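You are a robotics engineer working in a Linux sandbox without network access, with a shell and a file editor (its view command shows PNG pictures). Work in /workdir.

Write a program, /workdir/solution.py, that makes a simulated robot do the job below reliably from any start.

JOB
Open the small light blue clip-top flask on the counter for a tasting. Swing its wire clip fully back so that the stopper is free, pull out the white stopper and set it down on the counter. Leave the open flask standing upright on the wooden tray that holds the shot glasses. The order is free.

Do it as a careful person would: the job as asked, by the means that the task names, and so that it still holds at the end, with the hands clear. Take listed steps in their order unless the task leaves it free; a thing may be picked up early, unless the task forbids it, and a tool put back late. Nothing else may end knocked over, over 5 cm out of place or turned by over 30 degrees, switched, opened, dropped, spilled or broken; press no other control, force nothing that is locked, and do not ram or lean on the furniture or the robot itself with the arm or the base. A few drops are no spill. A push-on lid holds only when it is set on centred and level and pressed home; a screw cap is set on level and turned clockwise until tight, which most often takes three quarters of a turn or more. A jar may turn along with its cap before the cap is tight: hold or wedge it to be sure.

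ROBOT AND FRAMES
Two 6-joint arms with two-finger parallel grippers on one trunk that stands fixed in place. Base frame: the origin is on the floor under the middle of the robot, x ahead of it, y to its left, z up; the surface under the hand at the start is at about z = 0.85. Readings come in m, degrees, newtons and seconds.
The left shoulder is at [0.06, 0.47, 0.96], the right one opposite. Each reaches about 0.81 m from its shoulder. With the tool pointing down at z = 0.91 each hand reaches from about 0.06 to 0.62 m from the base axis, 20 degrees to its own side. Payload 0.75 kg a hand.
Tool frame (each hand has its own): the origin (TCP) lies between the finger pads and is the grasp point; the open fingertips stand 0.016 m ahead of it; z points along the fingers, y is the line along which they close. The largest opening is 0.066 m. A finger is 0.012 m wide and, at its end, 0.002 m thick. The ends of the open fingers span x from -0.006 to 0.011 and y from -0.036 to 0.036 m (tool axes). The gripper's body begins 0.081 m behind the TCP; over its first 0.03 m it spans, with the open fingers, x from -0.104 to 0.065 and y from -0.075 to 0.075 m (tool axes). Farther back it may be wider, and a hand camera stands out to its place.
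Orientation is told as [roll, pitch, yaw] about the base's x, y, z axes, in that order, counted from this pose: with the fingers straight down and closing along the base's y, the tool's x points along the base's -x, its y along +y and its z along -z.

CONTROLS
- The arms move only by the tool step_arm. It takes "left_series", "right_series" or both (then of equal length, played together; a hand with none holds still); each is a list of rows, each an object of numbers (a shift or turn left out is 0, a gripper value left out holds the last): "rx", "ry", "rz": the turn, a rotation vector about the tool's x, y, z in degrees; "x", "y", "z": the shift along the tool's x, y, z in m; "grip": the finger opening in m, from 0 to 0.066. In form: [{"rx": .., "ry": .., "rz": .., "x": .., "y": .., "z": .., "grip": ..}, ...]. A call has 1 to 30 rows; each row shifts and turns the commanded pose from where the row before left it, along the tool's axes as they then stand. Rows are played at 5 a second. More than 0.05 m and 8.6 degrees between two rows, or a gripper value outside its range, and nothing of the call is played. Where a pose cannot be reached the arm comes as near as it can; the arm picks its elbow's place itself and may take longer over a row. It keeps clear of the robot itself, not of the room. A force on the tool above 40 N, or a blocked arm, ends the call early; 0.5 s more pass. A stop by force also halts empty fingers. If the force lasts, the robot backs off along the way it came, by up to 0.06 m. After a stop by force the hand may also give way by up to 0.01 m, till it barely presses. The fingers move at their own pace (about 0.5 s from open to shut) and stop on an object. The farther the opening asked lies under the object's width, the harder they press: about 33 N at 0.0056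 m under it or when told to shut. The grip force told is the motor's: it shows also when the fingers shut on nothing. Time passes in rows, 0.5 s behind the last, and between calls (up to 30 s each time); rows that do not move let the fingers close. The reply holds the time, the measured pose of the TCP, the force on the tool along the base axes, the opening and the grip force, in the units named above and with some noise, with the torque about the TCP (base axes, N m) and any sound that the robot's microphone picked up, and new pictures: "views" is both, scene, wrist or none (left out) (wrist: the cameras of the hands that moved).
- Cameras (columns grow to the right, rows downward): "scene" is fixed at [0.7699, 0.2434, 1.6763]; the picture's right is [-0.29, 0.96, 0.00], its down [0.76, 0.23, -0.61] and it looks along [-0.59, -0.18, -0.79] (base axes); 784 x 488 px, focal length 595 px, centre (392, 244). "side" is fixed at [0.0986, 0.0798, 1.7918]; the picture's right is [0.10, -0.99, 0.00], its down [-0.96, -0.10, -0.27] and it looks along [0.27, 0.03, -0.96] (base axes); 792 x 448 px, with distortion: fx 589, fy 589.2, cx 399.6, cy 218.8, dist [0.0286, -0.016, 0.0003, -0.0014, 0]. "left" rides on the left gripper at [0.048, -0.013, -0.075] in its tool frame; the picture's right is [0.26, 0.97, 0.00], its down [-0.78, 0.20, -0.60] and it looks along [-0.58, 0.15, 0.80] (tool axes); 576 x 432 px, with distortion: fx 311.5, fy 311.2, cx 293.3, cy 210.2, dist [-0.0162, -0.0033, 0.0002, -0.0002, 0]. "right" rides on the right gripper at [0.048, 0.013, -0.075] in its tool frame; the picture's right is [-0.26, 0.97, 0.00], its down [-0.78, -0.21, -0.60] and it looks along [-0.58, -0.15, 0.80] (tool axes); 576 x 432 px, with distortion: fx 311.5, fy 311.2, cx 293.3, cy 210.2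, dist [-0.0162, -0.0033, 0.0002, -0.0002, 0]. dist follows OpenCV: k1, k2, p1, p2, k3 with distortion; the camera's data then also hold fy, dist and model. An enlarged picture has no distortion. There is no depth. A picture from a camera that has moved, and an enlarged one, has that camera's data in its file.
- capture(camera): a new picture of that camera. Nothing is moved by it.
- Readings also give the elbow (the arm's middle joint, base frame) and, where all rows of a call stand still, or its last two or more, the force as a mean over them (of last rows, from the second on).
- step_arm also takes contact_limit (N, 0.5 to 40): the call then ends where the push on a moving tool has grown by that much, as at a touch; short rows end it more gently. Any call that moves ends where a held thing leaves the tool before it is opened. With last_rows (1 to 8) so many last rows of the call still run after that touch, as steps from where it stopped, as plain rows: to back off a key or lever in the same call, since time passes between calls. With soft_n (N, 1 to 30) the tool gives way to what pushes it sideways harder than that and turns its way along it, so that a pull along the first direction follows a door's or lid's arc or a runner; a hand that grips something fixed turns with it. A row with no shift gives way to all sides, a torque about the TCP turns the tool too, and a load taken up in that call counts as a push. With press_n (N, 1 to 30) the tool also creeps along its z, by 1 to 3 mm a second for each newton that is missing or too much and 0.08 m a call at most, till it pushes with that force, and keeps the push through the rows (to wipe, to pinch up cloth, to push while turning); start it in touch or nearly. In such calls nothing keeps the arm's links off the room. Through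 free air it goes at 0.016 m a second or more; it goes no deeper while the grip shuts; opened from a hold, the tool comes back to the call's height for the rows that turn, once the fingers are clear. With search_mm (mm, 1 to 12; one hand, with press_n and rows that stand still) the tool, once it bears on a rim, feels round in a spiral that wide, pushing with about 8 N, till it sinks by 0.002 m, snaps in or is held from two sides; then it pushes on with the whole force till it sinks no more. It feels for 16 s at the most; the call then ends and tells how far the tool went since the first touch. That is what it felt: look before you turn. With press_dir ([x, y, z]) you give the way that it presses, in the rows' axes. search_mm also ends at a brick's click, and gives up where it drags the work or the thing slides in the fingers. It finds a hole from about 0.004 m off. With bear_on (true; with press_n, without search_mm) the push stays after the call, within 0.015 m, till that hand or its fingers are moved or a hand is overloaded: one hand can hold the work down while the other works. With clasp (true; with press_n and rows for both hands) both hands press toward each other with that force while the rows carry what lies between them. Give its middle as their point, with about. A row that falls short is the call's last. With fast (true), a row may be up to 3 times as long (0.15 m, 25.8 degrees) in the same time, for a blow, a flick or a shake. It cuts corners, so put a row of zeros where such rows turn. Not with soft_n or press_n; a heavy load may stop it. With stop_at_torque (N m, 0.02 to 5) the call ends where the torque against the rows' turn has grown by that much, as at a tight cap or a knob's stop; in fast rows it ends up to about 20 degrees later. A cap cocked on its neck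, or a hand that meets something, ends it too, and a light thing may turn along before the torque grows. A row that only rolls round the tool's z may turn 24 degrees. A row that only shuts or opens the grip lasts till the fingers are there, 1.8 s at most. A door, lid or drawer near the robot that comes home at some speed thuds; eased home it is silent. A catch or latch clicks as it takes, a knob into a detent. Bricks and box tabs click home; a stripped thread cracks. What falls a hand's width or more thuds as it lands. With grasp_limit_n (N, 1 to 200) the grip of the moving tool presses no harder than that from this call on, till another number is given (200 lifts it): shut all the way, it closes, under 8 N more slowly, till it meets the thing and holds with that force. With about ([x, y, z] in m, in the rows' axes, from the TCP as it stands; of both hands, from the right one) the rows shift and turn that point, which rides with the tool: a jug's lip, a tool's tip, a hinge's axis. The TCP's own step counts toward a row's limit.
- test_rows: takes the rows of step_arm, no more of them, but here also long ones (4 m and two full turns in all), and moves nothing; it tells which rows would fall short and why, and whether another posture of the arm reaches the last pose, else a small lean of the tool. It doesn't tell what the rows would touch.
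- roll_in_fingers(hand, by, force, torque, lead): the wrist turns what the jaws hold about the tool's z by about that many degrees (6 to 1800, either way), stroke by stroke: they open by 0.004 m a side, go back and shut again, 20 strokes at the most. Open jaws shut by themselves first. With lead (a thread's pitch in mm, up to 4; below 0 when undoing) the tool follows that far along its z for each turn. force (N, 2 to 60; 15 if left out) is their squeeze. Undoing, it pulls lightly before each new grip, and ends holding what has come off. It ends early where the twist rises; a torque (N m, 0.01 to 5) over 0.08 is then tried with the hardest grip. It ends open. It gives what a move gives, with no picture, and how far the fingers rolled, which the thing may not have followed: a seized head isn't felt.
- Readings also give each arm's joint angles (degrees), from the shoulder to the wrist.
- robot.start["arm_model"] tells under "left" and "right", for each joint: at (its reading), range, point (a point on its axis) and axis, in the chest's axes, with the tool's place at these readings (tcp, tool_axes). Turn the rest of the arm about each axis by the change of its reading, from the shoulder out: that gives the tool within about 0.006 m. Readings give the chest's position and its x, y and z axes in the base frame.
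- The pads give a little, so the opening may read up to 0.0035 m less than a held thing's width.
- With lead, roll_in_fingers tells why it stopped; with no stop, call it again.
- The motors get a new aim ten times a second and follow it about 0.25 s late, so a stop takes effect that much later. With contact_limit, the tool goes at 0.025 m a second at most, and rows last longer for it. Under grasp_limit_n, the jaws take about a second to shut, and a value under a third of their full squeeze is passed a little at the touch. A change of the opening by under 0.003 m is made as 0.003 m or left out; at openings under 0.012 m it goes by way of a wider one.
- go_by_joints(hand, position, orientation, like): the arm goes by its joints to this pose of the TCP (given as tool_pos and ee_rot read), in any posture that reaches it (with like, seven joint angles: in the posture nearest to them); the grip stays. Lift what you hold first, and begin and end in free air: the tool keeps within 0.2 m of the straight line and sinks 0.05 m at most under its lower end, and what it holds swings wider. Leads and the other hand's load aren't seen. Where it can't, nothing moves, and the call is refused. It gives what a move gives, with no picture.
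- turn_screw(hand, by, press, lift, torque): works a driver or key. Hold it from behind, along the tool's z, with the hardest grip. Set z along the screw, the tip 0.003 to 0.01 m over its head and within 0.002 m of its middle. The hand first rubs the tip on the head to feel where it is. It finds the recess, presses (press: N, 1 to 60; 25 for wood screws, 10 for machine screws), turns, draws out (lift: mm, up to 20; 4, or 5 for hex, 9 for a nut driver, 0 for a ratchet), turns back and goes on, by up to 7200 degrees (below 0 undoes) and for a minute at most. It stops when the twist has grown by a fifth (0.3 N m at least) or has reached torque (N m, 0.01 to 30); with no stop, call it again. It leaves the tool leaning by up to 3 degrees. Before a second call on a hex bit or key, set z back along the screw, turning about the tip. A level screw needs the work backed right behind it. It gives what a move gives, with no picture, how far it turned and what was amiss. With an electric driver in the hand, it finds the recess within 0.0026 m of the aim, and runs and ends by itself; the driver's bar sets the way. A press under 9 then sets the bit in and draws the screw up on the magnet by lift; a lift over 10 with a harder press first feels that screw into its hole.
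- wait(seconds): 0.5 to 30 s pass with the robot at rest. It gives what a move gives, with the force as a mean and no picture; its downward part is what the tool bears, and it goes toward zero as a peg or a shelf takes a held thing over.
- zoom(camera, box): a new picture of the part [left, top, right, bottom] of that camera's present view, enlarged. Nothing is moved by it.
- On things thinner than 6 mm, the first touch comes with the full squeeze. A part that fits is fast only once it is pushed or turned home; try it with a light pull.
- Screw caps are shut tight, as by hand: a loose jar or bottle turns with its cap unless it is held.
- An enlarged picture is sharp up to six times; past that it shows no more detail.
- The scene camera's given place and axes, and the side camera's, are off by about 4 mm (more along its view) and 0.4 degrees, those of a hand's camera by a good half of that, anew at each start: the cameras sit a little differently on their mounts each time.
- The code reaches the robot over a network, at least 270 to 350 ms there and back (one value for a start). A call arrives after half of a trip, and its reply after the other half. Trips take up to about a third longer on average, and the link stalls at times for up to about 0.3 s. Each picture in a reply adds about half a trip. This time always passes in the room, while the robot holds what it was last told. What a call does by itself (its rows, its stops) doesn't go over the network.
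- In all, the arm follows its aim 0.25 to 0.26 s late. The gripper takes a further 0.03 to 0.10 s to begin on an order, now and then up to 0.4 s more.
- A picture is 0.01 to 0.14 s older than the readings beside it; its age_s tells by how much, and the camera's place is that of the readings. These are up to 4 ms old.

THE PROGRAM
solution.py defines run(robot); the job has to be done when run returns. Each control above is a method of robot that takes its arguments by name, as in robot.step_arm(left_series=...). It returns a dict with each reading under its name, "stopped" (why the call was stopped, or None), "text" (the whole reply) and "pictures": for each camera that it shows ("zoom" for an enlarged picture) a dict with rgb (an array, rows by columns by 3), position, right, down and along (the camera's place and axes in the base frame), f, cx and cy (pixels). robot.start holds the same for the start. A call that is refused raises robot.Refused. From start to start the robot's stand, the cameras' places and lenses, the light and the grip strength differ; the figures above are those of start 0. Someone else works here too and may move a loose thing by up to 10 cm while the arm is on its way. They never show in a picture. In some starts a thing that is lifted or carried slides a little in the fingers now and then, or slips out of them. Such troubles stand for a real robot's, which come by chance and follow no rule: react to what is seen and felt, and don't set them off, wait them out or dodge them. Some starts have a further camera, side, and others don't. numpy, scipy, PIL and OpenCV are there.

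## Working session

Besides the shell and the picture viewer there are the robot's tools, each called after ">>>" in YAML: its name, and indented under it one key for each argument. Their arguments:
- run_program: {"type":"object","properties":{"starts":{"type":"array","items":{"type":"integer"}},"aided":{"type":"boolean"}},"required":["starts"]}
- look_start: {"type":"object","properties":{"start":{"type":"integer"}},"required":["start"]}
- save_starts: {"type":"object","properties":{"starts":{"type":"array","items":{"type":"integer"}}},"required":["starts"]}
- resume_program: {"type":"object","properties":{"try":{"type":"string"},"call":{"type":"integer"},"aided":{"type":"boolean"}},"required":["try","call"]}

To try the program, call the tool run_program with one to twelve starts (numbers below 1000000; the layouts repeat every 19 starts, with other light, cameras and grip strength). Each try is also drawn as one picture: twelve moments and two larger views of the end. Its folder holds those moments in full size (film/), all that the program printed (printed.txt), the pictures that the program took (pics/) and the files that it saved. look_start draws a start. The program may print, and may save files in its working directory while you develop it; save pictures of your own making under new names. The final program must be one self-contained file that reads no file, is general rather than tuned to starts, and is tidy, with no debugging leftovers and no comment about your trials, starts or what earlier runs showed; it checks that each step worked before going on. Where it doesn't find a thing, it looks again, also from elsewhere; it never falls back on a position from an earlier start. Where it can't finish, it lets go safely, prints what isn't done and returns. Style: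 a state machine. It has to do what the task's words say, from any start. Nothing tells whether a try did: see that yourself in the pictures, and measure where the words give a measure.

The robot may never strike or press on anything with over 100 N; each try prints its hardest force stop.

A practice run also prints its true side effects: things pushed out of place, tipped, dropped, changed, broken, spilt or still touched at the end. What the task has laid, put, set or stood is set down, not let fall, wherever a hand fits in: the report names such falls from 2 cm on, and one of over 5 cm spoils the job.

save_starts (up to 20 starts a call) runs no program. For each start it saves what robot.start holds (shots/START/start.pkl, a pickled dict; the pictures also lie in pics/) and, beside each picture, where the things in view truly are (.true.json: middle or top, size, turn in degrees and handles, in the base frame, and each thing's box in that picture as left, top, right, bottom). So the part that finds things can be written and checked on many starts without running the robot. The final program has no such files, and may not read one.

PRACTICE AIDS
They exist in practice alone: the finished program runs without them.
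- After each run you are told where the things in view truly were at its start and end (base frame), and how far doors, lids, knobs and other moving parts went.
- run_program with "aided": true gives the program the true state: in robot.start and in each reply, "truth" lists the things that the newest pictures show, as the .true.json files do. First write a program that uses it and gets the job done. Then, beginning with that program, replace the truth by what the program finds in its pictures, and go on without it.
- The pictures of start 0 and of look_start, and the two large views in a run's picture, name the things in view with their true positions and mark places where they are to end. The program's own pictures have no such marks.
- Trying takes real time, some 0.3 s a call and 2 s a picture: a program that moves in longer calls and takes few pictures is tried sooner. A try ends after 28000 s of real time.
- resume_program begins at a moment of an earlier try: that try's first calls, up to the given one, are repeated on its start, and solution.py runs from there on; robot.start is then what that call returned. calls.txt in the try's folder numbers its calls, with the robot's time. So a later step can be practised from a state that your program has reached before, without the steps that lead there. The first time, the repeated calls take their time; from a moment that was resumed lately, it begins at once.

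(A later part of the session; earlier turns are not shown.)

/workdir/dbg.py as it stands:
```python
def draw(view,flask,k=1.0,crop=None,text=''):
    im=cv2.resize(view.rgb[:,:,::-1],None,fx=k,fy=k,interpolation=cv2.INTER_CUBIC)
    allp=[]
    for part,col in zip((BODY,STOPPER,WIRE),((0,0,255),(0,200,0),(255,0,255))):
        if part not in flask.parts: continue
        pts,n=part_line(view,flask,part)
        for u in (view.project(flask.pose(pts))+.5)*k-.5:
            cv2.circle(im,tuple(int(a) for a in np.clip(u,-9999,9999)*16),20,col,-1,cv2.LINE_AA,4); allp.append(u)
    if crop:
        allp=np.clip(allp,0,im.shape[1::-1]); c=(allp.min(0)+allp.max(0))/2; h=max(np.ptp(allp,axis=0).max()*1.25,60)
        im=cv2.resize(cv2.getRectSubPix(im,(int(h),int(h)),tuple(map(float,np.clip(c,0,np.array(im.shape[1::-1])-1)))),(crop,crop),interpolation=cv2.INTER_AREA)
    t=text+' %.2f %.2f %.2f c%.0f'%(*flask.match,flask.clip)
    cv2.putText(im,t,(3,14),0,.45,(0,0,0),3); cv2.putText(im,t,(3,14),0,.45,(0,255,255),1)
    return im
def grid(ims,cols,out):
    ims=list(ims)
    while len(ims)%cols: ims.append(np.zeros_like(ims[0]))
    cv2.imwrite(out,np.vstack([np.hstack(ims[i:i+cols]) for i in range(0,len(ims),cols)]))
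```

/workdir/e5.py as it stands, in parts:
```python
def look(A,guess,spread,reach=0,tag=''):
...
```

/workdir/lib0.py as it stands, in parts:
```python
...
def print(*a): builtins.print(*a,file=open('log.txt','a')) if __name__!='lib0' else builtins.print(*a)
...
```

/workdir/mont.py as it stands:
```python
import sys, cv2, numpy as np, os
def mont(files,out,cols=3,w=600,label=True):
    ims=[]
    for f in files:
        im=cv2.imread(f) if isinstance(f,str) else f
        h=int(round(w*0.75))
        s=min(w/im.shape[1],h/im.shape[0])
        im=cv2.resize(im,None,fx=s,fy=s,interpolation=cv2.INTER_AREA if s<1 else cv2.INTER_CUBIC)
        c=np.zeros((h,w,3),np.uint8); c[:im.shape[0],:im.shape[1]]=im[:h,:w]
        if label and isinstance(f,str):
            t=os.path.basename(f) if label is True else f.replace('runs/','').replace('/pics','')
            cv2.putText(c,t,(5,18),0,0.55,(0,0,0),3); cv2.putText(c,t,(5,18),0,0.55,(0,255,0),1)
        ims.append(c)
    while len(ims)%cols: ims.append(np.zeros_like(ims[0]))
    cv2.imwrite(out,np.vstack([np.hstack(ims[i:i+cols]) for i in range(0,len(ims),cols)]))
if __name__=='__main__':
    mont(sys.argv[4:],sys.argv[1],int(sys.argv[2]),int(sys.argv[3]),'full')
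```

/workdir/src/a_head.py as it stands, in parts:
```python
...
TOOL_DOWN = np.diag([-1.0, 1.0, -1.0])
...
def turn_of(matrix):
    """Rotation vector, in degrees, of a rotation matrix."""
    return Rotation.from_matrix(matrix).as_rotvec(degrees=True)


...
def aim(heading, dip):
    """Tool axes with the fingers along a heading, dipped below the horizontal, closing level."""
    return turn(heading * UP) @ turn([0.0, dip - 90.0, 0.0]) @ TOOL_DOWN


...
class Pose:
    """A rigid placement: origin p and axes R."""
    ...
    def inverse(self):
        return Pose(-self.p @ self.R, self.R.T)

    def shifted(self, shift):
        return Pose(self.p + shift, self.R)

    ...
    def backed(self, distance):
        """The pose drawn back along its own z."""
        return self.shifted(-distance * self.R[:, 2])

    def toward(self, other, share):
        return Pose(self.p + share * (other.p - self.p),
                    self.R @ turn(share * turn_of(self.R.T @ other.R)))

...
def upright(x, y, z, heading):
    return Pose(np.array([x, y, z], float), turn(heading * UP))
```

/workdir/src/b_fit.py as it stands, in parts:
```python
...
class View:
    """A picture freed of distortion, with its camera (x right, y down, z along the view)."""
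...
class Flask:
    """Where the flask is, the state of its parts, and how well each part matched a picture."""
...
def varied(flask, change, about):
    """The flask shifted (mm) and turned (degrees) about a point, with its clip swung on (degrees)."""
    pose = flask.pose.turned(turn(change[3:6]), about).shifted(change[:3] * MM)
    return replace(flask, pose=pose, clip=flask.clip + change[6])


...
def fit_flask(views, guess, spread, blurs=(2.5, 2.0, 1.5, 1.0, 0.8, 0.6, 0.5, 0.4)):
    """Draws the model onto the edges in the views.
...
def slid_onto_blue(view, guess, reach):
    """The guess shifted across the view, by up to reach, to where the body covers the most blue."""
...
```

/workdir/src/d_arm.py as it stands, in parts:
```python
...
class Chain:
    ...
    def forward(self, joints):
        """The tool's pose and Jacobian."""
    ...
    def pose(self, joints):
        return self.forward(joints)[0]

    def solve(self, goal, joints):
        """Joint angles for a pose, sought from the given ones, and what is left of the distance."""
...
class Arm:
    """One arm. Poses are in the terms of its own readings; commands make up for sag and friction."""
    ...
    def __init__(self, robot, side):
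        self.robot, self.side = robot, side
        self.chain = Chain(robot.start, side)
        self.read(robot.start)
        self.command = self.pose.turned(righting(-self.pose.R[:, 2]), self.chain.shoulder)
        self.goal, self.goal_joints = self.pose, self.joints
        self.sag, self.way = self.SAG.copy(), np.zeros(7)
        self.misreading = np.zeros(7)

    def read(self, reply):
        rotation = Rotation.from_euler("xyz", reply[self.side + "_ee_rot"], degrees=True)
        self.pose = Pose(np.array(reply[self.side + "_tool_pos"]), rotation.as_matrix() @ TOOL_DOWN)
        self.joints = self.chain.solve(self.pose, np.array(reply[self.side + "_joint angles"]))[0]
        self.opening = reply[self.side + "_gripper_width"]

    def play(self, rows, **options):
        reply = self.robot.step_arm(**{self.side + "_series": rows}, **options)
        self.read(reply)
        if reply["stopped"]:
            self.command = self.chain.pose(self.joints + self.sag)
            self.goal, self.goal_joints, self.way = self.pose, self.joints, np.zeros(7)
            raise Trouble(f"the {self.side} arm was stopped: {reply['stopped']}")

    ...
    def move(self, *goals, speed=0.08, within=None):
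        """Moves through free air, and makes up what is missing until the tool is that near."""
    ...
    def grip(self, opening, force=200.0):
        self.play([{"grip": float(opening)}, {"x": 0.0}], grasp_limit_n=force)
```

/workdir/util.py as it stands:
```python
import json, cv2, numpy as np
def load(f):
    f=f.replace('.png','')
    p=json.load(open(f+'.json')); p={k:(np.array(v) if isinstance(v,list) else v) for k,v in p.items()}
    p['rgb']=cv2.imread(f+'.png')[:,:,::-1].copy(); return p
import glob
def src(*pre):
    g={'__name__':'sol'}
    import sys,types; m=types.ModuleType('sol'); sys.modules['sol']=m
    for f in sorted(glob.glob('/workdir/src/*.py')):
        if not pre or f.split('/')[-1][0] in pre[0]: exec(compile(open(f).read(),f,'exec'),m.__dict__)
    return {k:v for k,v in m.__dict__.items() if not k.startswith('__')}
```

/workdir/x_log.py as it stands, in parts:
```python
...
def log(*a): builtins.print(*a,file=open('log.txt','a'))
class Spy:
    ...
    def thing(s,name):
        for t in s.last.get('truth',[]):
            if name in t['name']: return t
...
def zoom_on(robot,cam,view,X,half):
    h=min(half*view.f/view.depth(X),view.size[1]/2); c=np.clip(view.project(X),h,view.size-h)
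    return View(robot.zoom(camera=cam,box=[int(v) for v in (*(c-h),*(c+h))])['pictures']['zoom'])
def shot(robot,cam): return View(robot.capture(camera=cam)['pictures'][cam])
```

```bash
cd /workdir && python3 - <<'EOF'
s=open('src/d_arm.py').read()
s=s.replace("self.command = self.chain.pose(self.joints + self.sag)\n            self.goal, self","self.command = self.pose\n            self.goal, self").replace("        self.misreading = np.zeros(7)\n","")
open('src/d_arm.py','w').write(s)
e=open('e5.py').read(); open('x_look.py','w').write(e[:e.index('def run')])
EOF
cat > e9.py <<'EOF'
K=np.array([160,240,1,240,40,80,30.])
def both(robot,cmds):
    rows={}
    for A,q in cmds:
        end=A.chain.pose(q); st=A.command; rows[A.side+'_series']=[]
        for k in (.5,1):
            c=st.toward(end,k); d=A.command.inverse()@c; A.command=c
            rows[A.side+'_series'].append(dict(zip(("x", "y", "z", "rx", "ry", "rz"), [*d.p.tolist(), *turn_of(d.R).tolist()])))
        rows[A.side+'_series']+=[{'x':0}]*3
    r=robot.step_arm(**rows)
    for A,q in cmds: A.read(r)
    return r
def run(robot):
    robot=Spy(robot); L,R=Arm(robot,'left'),Arm(robot,'right'); scene=View(robot.start['pictures']['scene'])
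    b=robot.thing('wire clip')['pivot']
    f=f0=Flask(upright(b[0],b[1],.85,180))
    C=Pose(np.array([0.010,-.018,.161]),aim(90,45)); L.grip(.03)
    L.move(f.pose@C.shifted([0,-.12,.06]))
    G=Pose(np.array([0,-0.018,.119]),aim(-90,20))
    g=f.pose@G.shifted([0,.115,-.02])
    R.move(g.shifted([0,0,.14]),g)
    f=look(R,f,[10,10,10,4,4,6,1],0.06,'far')
    R.move(f.pose@G.shifted([0,.065,0]))
    f=look(R,f,[3,3,3,2,2,4,1],0,'near')
    R.move(f.pose@G.shifted([0,.025,0]),within=.0015,speed=0.05)
    f=look(R,f,[3,3,3,2,2,4,1],0,'in')
    R.move(f.pose@G,within=.0015,speed=0.05)
    R.grip(0,8); R.grip(0); shot(robot,'right')
    f=f0
    L.move(f.pose@C.shifted([0,-.07,0])); log(L.joints,R.joints)
    f=look(L,f,[10,10,10,4,4,6,1],0.06,'far')
    L.move(f.pose@C.backed(.025))
    f=look(L,f,[3,3,3,2,2,4,1],0,'near')
    L.move(f.pose@C.backed(.008),within=.0015,speed=.05)
    f=look(L,f,[3,3,3,2,2,4,1],0,'in')
    L.move(f.pose@C.backed(-.001),speed=.03)
    zoom_on(robot,'scene',scene,f0.top,.04); shot(robot,'left')
    X=f.pose.R[:,0]; q0={A:A.joints for A in (L,R)}; p0={A:A.pose for A in (L,R)}; qc={A:A.chain.solve(A.command,A.joints)[0] for A in (L,R)}
    for i in range(16):
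        a=robot.thing('wire clip')['now']
        if a>12 or robot.thing('flask')['tilt']>18: break
        for A,sg in ((L,1),(R,-1)):
            J=A.chain.forward(A.joints)[1]
            goal=q0[A] if A is R else A.chain.solve(p0[A].shifted(X*(X@(A.pose.p-p0[A].p))),A.joints)[0]
            qc[A]=qc[A]+np.degrees(J[:3].T@X*sg*2.5/K)+0.6*(goal-A.joints)
        r=both(robot,list(qc.items()))
        log('     ',r['left_mean force'],r['right_mean force'],np.round(qc[L]-L.joints-L.sag,1),np.round(qc[R]-R.joints-R.sag,1))
        if r['stopped']: break
        if i%5==4: zoom_on(robot,'scene',scene,f0.top,.06); shot(robot,'left')
    zoom_on(robot,'scene',scene,f0.top,.06); shot(robot,'left')
    if r['stopped']: return
    both(robot,[(A,(q0[A]+A.sag+qc[A])/2) for A in (L,R)])
    both(robot,[(A,q0[A]+A.sag) for A in (L,R)])
    zoom_on(robot,'scene',scene,f0.top,.06); shot(robot,'left')
EOF
cat > mk.sh <<'EOF'
cat src/a_head.py src/b_fit.py src/d_arm.py dbg.py x_log.py x_look.py "$@" > solution.py
EOF
sh mk.sh e9.py
```

```text
(no output)
```

>>> run_program:
  starts: [3]
  aided: true

```text
start 3: the program ran to its end; ended at 73 s after 51 calls; force stops 0; side effects: flask blue is still touched; flask blue/cap is still touched; flask blue clip is still touched; picture: runs/013_start3/film.png
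truly, at the start (base frame, m): wire clip middle [0.39, -0.06, 0.988], turned to 0.0 degrees (shut 0.0, open 85.0); blue clip top flask middle [0.386, -0.06, 0.92], turned -90.0 degrees; wooden tray middle [0.43, 0.2, 0.881], turned -90.0 degrees; bottle stopper middle [0.39, -0.06, 0.991], turned -90.0 degrees; shot glass middle [0.39, 0.31, 0.889], turned -90.0 degrees; shot glass middle [0.49, 0.31, 0.889], turned -90.0 degrees; certificate card middle [0.53, -0.36, 0.85], its own corners [[0.499, -0.293, 0.85], [0.485, -0.419, 0.85], [0.561, -0.427, 0.85], [0.574, -0.301, 0.85]], 100% lying open
truly, at the end (base frame, m): wire clip middle [0.38, -0.063, 0.987], turned to 13.3 degrees (shut 0.0, open 85.0); blue clip top flask middle [0.383, -0.063, 0.92], turned -85.0 degrees; wooden tray middle [0.43, 0.2, 0.881], turned -90.0 degrees; bottle stopper middle [0.385, -0.062, 0.992], turned -85.0 degrees; certificate card middle [0.53, -0.36, 0.85], its own corners [[0.499, -0.293, 0.85], [0.485, -0.419, 0.85], [0.561, -0.427, 0.85], [0.574, -0.301, 0.85]], 100% lying open; shot glass middle [0.39, 0.31, 0.889], turned -90.0 degrees; shot glass middle [0.49, 0.31, 0.889], turned -90.0 degrees; box lid middle [0.72, -0.34, 0.947], turned -95.0 degrees
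truly, parts that move: wire clip turns from 0 (shut) to 85 (open) degrees: 0 at the start, 0 to 14.9 on the way, 13.3 at the end
```

```bash
cd /workdir && awk '!($2=="r" && $1==p){print} {p=$1}' runs/013_start3/log.txt | cut -c1-200; ls runs/013_start3/pics/*.png | tail -14 | xargs python3 mont.py tmp/m.png 4 420
```

```text
1 l t1 n2 p[ 272.3  100.2 1107. ] F[-1  2 -2] w29.9 g0 | f[386 -60 920] y-90 t0 c0.0 s[390 -60 991] | R[ 260 -130 1108] F[-2 -2 -3] w65.9 
2 l t6 n20 p[ 381.4   77.8 1069.1] F[-15  10  -7] w29.9 g0 | f[386 -60 920] y-90 t0 c0.0 s[390 -60 991] | R[ 260 -130 1108] F[-2 -3 -3] w65.9 
3 r t13 n30 p[ 390.4 -157.   950.2] F[2 1 5] w65.9 g0 | f[386 -60 920] y-90 t0 c0.0 s[390 -60 991]  
4 r t14 n1 p[ 390.4 -156.7  949.3] F[1 0 6] w65.9 g0 | f[386 -60 920] y-90 t0 c0.0 s[390 -60 991]  
   look far dtop [-31.3   3.2  -9.6] drot [-1.8 -4.6  4.3] [0.8  0.39 0.37] clip -0 top in tool [-67.8  31.6  81.6]
7 r t17 n5 p[ 365.  -103.9  959.5] F[  0  -2 -10] w65.9 g0 | f[386 -60 920] y-90 t0 c0.0 s[390 -60 991]  
   look near dtop [6.3 1.  3. ] drot [ -1.5  -1.4 -12.8] [0.82 0.41 0.24] clip -1 top in tool [-44.   -6.2  33.9]
10 r t20 n5 p[365.5 -65.1 964.3] F[12  9 -6] w65.9 g0 | f[386 -60 920] y-90 t0 c0.0 s[390 -60 991]  
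11 r t22 n2 p[365.7 -64.9 962.8] F[-11  -8   3] w65.9 g0 | f[386 -60 920] y-90 t0 c0.0 s[390 -60 991]  
   look in dtop [3.  3.1 3.1] drot [-2.2  1.5 11.7] [0.83 0.43 0.33] clip -1 top in tool [-30.6  -3.4   0.2]
14 r t25 n5 p[370.7 -38.4 963.2] F[-13  -9   2] w65.9 g0 | f[386 -60 920] y-90 t0 c0.0 s[390 -60 991]  
15 r t26 n2 p[369.  -37.6 961.3] F[15  9 -5] w65.9 g0 | f[386 -60 920] y-90 t0 c0.0 s[390 -60 991]  
16 r t27 n2 p[368.5 -37.1 963.5] F[-1  0 -9] w65.9 g0 | f[386 -60 920] y-90 t0 c0.0 s[390 -60 991]  
17 r t32 n2 p[368.3 -37.2 965.8] F[ 3  2 -2] w13.7 g5 | f[378 -60 920] y-91 t0 c-0.0 s[382 -60 992]  
18 r t34 n2 p[368.3 -37.2 965.8] F[-4 -1 -3] w13.0 g33 | f[378 -60 920] y-91 t1 c-0.0 s[382 -60 992]  
20 l t36 n6 p[ 379.3   28.6 1010.8] F[-13  12  -4] w29.9 g0 | f[378 -60 920] y-91 t1 c-0.0 s[382 -60 992] | R[368 -37 966] F[-2 -2 -2] w13.0 
[ 43.3242  17.7746   0.      86.6445  41.9345  49.8506 -66.9841] [  38.8727   19.4195    0.      105.1598   85.9967   46.0135 -119.6598]
   look far dtop [-7.1  3.3  0.5] drot [-2.9 -0.6 -4.4] [0.62 0.36 0.33] clip -0 top in tool [-49.6   3.5  71.2]
23 l t40 n5 p[ 376.2  -19.7 1027.2] F[-13  14  -4] w29.9 g0 | f[378 -60 920] y-91 t1 c-0.0 s[382 -60 992] | R[368 -37 966] F[-3 -3 -2] w13.0 
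   look near dtop [ 0.3 -5.8  3.5] drot [ 1.2 -1.2  2.5] [0.28 0.6  0.36] clip 0 top in tool [-6.7 10.2 50.6]
26 l t43 n3 p[ 372.9  -37.6 1019.8] F[-13  16  -3] w29.9 g0 | f[378 -60 920] y-91 t1 c-0.0 s[382 -60 992] | R[368 -37 966] F[-2 -2 -2] w13.0 
   look in dtop [-0.3 -0.6  0.1] drot [-0.4 -0.3  0.3] [0.27 0.58 0.35] clip 0 top in tool [-1.6 10.3 33.1]
29 l t45 n3 p[ 374.7  -45.2 1015. ] F[-7 12  1] w29.9 g0 | f[378 -60 920] y-91 t0 c-0.0 s[382 -60 992] | R[368 -37 966] F[3 2 0] w13.0 
32 l t48 n5 p[ 374.5  -46.2 1015.3] F[-5 10  0] w30.2 g1 | f[378 -60 920] y-91 t0 c-0.0 s[382 -60 992] | R[368 -38 966] F[-4  0 -2] w13.0 
      [-5.33, 10.52, 0.08] [-4.29, -0.11, -0.9] [ 0.5  0.9  0.  -0.2  0.2  0.2  0.2] [-0.2 -0.7  0.  -0.5  0.3 -0.3  0.5]
33 l t50 n5 p[ 373.7  -45.8 1015.4] F[-9 16 -4] w31.0 g2 | f[380 -60 920] y-91 t0 c0.0 s[383 -60 991] | R[370 -38 966] F[-5 -2 -2] w13.0 
      [-7.64, 15.18, -2.84] [-4.73, -1.39, -1.98] [ 0.9  0.9  0.  -0.   0.5  0.3  0.1] [-0.5 -0.8  0.  -0.4  1.  -0.5  0.3]
34 l t52 n5 p[ 374.1  -46.  1015.6] F[12 -1  5] w31.3 g4 | f[381 -60 920] y-91 t0 c0.0 s[384 -61 991] | R[371 -38 966] F[-3 -1 -1] w13.0 
      [10.45, 0.08, 5.64] [-3.14, -0.05, -1.28] [1.4 0.8 0.  0.3 0.7 0.5 0.1] [-0.9 -0.8  0.  -0.5  1.2 -0.4  0.1]
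35 l t54 n5 p[ 374.   -46.7 1015.8] F[19 -8 10] w31.3 g5 | f[382 -60 920] y-91 t1 c0.0 s[384 -61 992] | R[371 -38 966] F[-13  -2  -5] w13.0 
      [18.14, -7.46, 9.2] [-11.93, -2.13, -3.69] [1.8 0.6 0.  0.6 0.6 0.8 0.1] [-1.1 -0.8  0.  -0.5  1.4 -0.6  0.4]
36 l t56 n5 p[ 373.7  -46.7 1015.9] F[13 -1  6] w31.7 g6 | f[383 -60 920] y-90 t2 c0.0 s[384 -61 992] | R[372 -38 966] F[-7  2 -2] w13.0 
      [13.34, -1.13, 5.76] [-5.86, 2.64, -1.73] [2.3 0.5 0.  0.8 0.7 1.1 0.4] [-1.4 -0.8  0.  -0.6  1.6 -0.7  1. ]
39 l t58 n5 p[ 373.6  -46.8 1016. ] F[ 27 -13  11] w32.0 g7 | f[383 -60 920] y-90 t2 c0.0 s[384 -61 992] | R[372 -38 966] F[-7  4 -3] w13.0 
      [26.32, -11.04, 9.83] [-6.37, 2.31, -2.4] [2.7 0.4 0.  1.2 0.6 1.2 0.5] [-1.7 -0.8  0.  -0.6  1.7 -0.7  1.3]
40 l t60 n5 p[ 372.   -45.6 1015.9] F[ 31 -14  12] w32.4 g8 | f[383 -60 920] y-90 t2 c0.0 s[384 -61 992] | R[372 -38 966] F[-8  4 -2] w13.0 
      [31.52, -14.42, 12.71] [-8.4, 2.77, -2.78] [3.1 0.6 0.  0.9 0.7 1.6 0.6] [-2.  -0.9  0.  -0.6  2.  -0.8  1.3]
41 l t62 n5 p[ 371.7  -45.4 1016. ] F[27 -7  9] w32.8 g8 | f[383 -60 920] y-90 t2 c0.0 s[384 -61 992] | R[372 -38 966] F[-7  6 -2] w13.0 
      [28.3, -7.66, 9.23] [-7.49, 4.96, -2.43] [3.6 0.6 0.  1.1 0.8 1.8 0.6] [-2.3 -0.9  0.  -0.8  1.8 -0.8  1.7]
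42 l t64 n5 p[ 371.5  -45.3 1016. ] F[31 -9  9] w33.1 g10 | f[383 -60 920] y-90 t2 c0.0 s[384 -61 992] | R[372 -38 966] F[-19  -1  -5] w13.0 
      [28.57, -6.7, 8.29] [-18.32, 0.08, -5.03] [4.1 0.5 0.  1.5 0.9 1.6 0.4] [-2.6 -0.9  0.  -0.8  1.8 -0.9  1.6]
43 l t66 n5 p[ 364.3  -45.  1010.8] F[30 -6  8] w33.1 g9 | f[387 -66 920] y-85 t1 c14.9 s[389 -65 992] | R[377 -42 966] F[-14  -1  -2] w13.0 
      [28.65, -4.94, 8.5] [-14.49, -2.06, -2.6] [4.1 0.7 0.  0.8 1.3 1.5 0.4] [-2.3 -0.9  0.  -0.9  1.9 -0.8  1.4]
48 l t70 n5 p[ 364.3  -44.6 1010.6] F[5 8 1] w31.7 g5 | f[386 -66 920] y-85 t1 c14.5 s[388 -64 992] | R[376 -41 966] F[-2  2  0] w13.0 
49 l t72 n5 p[ 369.9  -44.3 1016.4] F[-12  13  -4] w30.2 g0 | f[383 -63 920] y-85 t1 c13.3 s[385 -62 992] | R[372 -39 966] F[ 1 -3  0] w13.0 
```

View /workdir/tmp/m.png

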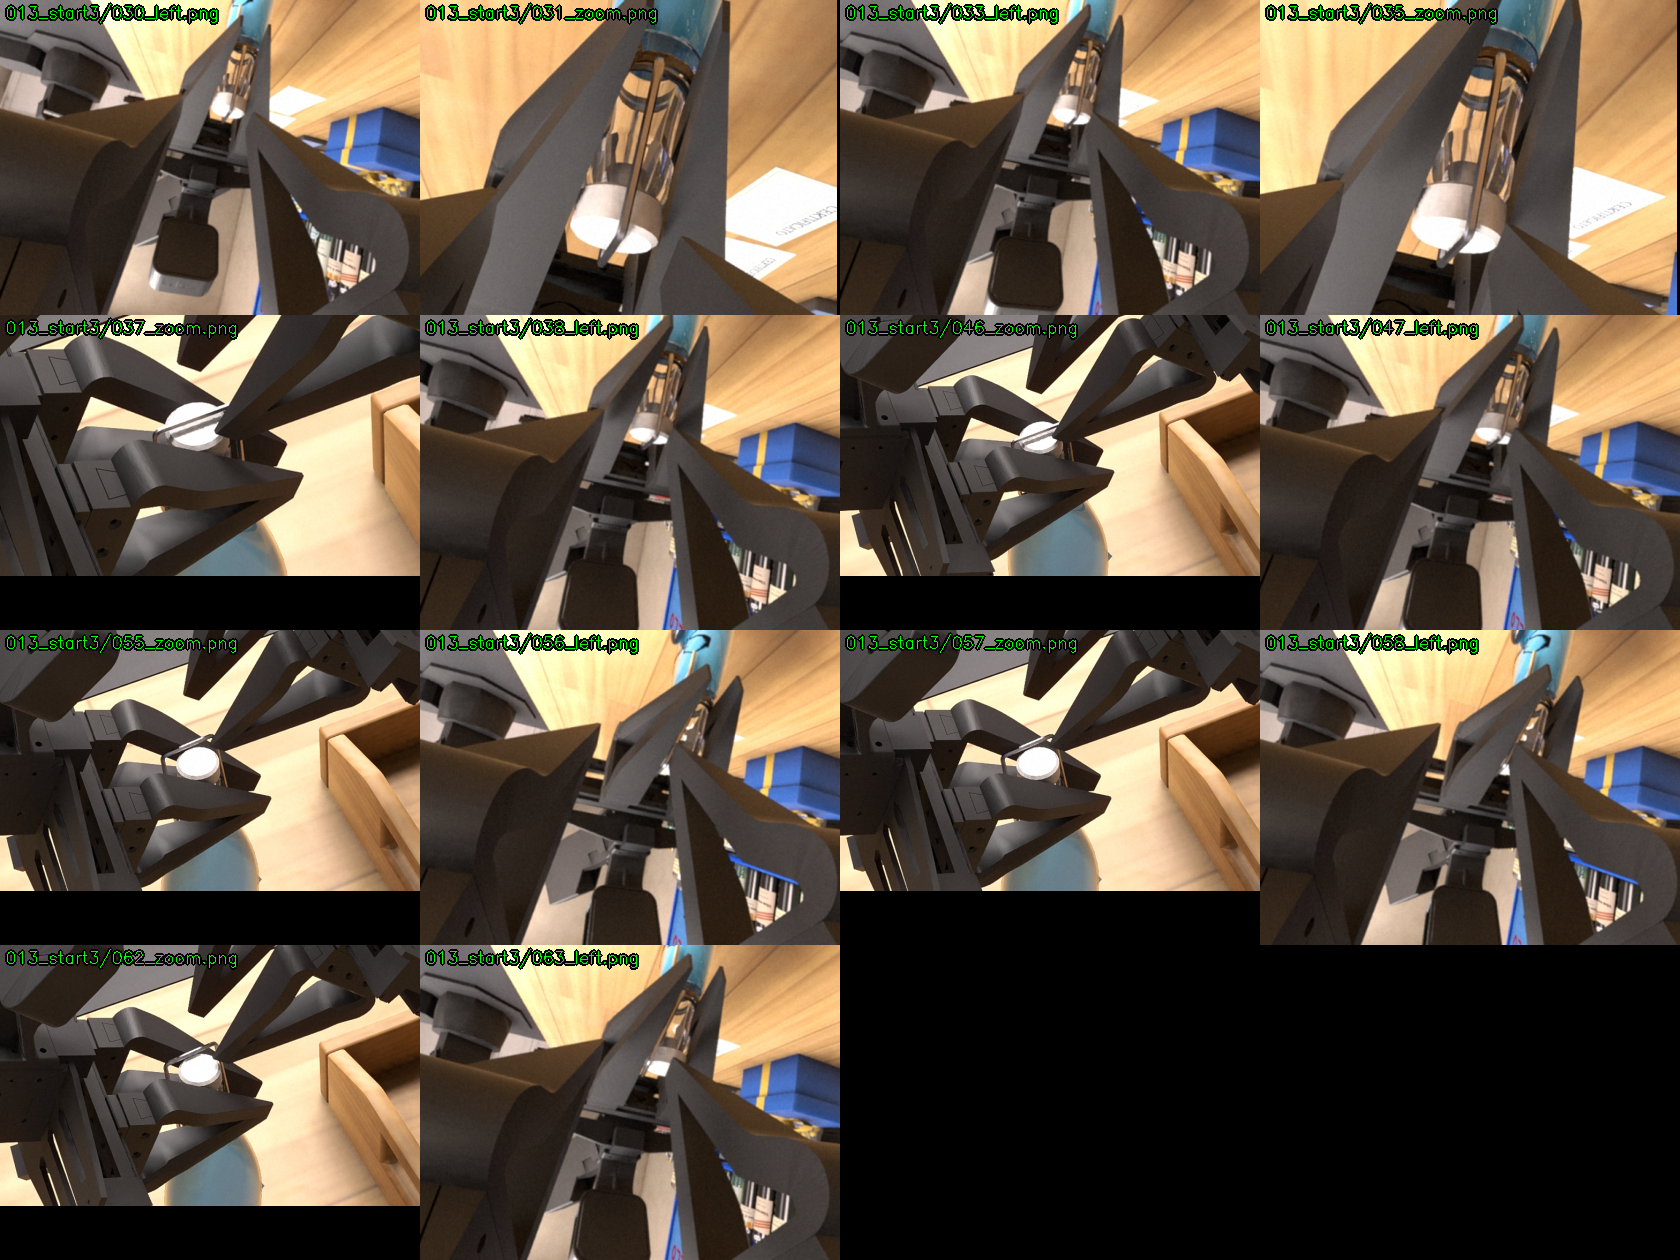

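```bash
cd /workdir && python3 mont.py tmp/m.png 4 440 runs/013_start3/look00*.png runs/013_start3/look01*.png $(ls runs/013_start3/pics/*.png | sed -n 5,11p); ls runs/013_start3/pics/*.png | sed -n 5,11p
```

```text
runs/013_start3/pics/007_right.png
runs/013_start3/pics/008_zoom.png
runs/013_start3/pics/010_right.png
runs/013_start3/pics/011_zoom.png
runs/013_start3/pics/015_right.png
runs/013_start3/pics/016_zoom.png
runs/013_start3/pics/024_right.png
```

View /workdir/tmp/m.png

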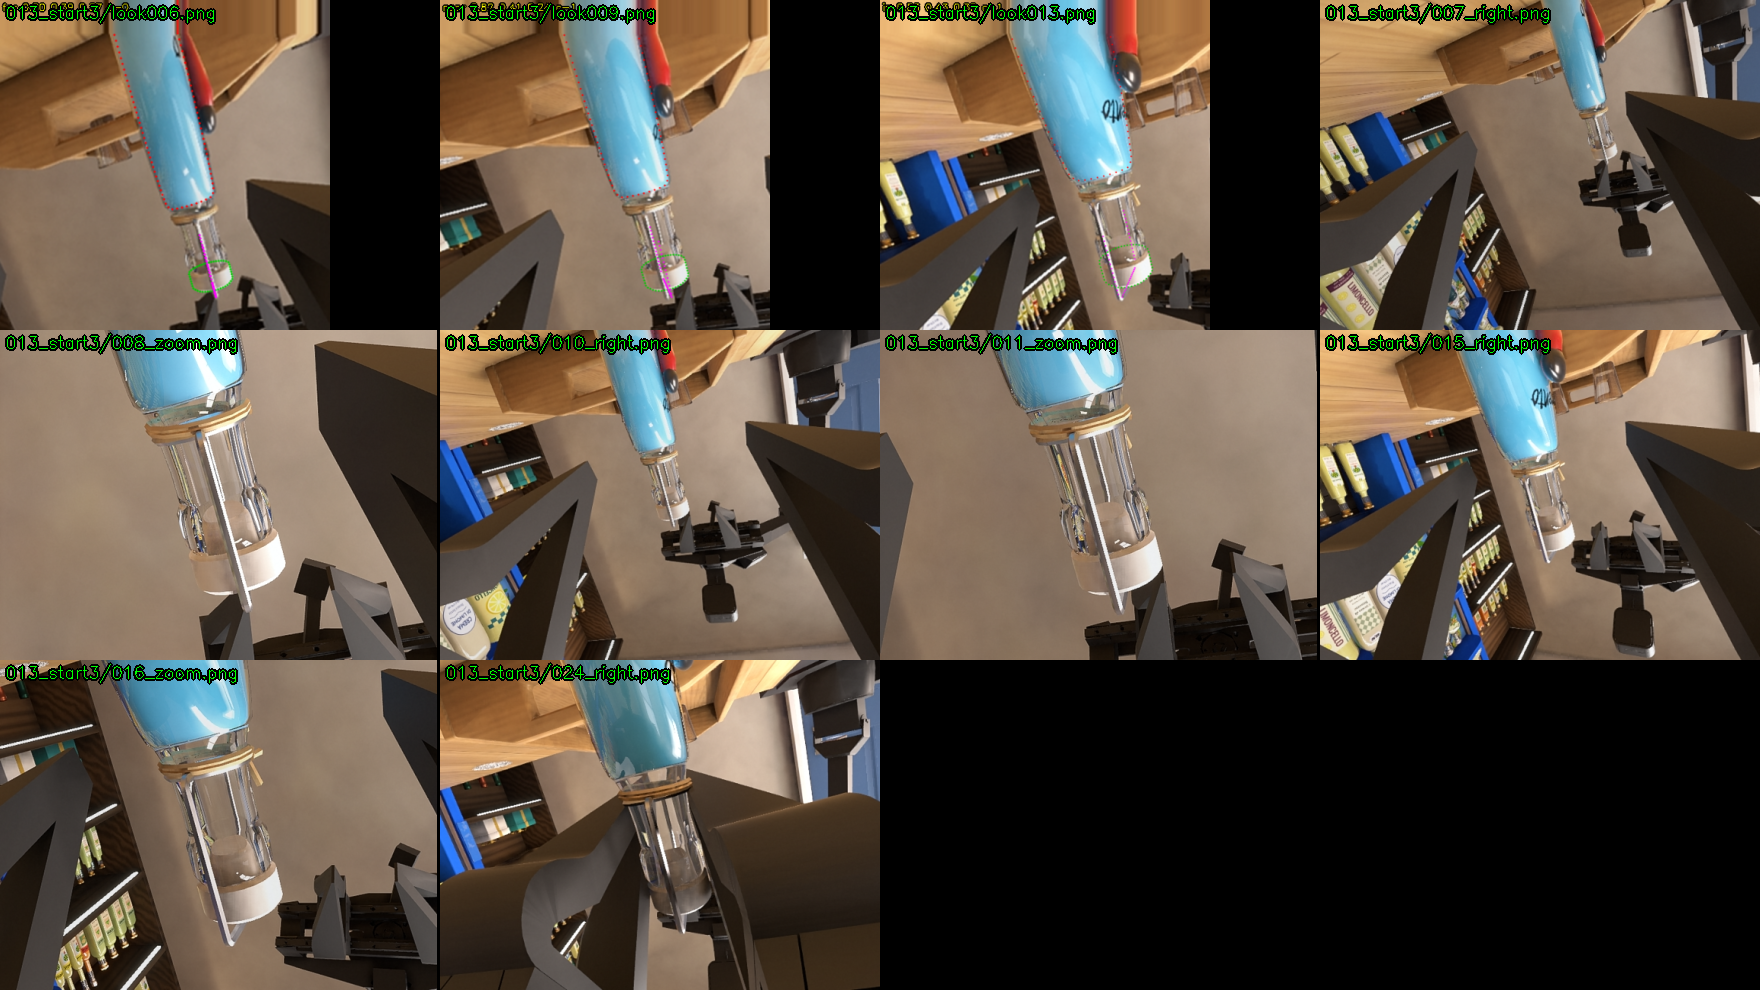

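```bash
cd /workdir && cat > t10.py <<'EOF'
from util import *; import pickle
globals().update(src('abd')); np.set_printoptions(suppress=True,linewidth=200,precision=1); exec(open('dbg.py').read())
st=pickle.load(open('shots/3/start.pkl','rb'))
def P(r,s): return Pose(np.array(r[s+'_tool_pos']),Rotation.from_euler("xyz", r[s + "_ee_rot"], degrees=True).as_matrix() @ TOOL_DOWN)
mount=P(st,'right').inverse()@View(st['pictures']['right']).camera; print(mount.p*1000)
ims=[]; rng=np.random.default_rng(0)
for n in (7,10,15,24):
    v=View(load('runs/013_start3/pics/%03d_right'%n)); vs=[v]+([View(load('runs/013_start3/pics/%03d_zoom'%(n+1)))] if n<24 else [])
    g=Flask(upright(.368,-.055,.845,180)); c=[]
    for i in range(20):
        h=slid_onto_blue(v,varied(g,rng.normal(size=7)*[3,3,3,2,2,6,0],g.middle),.03) if n<24 else varied(g,rng.normal(size=7)*[2,2,2,3,3,4,0],g.top); c.append(fit_flask(vs,h,np.array([5,5,5,4,4,6,.1])))
    c.sort(key=lambda f:-sum(f.match)); T=v.camera@mount.inverse()
    for f in c[:3]: print(n,np.array(f.match)*100,f.pose([0,0,.125])*1000,turn_of(f.pose.R@g.pose.R.T),'tool',T.inverse()(f.pose([0,0,.125]))*1000,T.p*1000,turn_of(T.R@aim(90,20).T))
    ims.append(draw(v,c[0],3,450))
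grid(ims,4,'tmp/m.png')
EOF
python3 t10.py
```

```text
[ 47.2  13.  -74.6]
7 [79.5 39.7 41.6] [360.3 -55.7 966.1] [-0.4 -4.4  2.9] tool [-50.5  30.1  89.3] [ 390.4 -156.9  949.3] [ 0.  -0.2 -0. ]
7 [79.5 39.6 41.5] [360.4 -56.6 965.8] [ 0.4 -4.4  3.1] tool [-49.9  30.   88.6] [ 390.4 -156.9  949.3] [ 0.  -0.2 -0. ]
7 [79.9 38.9 41.4] [360.5 -57.7 965.5] [-0.2 -4.4  2.9] tool [-49.2  29.8  87.6] [ 390.4 -156.9  949.3] [ 0.  -0.2 -0. ]
10 [82.9 41.5 25.8] [366.7 -56.3 968.9] [-4.1 -5.4 -3.8] tool [-26.   -6.4  40.3] [ 364.9 -103.8  959.4] [-1.9 -4.6  4.6]
10 [83.1 41.8 24.3] [366.6 -54.7 969.4] [-2.8 -5.   7. ] tool [-27.1  -6.5  41.6] [ 364.9 -103.8  959.4] [-1.9 -4.6  4.6]
10 [81.8 41.7 23.7] [366.8 -53.1 969.9] [ -0.2  -6.2 -16.9] tool [-28.2  -6.9  42.9] [ 364.9 -103.8  959.4] [-1.9 -4.6  4.6]
15 [84.1 42.9 35.4] [369.9 -53.8 972.1] [-6.4 -4.   5.1] tool [-12.8  -3.6   7.3] [365.5 -65.  962.9] [-4.  -5.5 -8.6]
15 [84.1 42.9 35.4] [369.9 -53.8 972.1] [-6.3 -4.   5.3] tool [-12.8  -3.6   7.3] [365.5 -65.  962.9] [-4.  -5.5 -8.6]
15 [84.7 42.3 35.2] [370.1 -53.1 972.4] [-5.9 -4.1  5.4] tool [-13.3  -3.7   7.8] [365.5 -65.  962.9] [-4.  -5.5 -8.6]
24 [79.8 31.  32. ] [369.4 -55.7 970.3] [-2.5 -2.4 -4. ] tool [  3.8  -0.2 -18.7] [368.3 -37.2 965.6] [-5.7 -5.   3.9]
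24 [79.2 30.3 33.3] [369.4 -55.4 970.2] [ 0.1 -2.  -4.6] tool [  3.8  -0.2 -18.3] [368.3 -37.2 965.6] [-5.7 -5.   3.9]
24 [77.5 30.6 34.5] [369.5 -55.2 970.3] [ 0.4 -2.2 -5. ] tool [  3.7  -0.4 -18.2] [368.3 -37.2 965.6] [-5.7 -5.   3.9]
```

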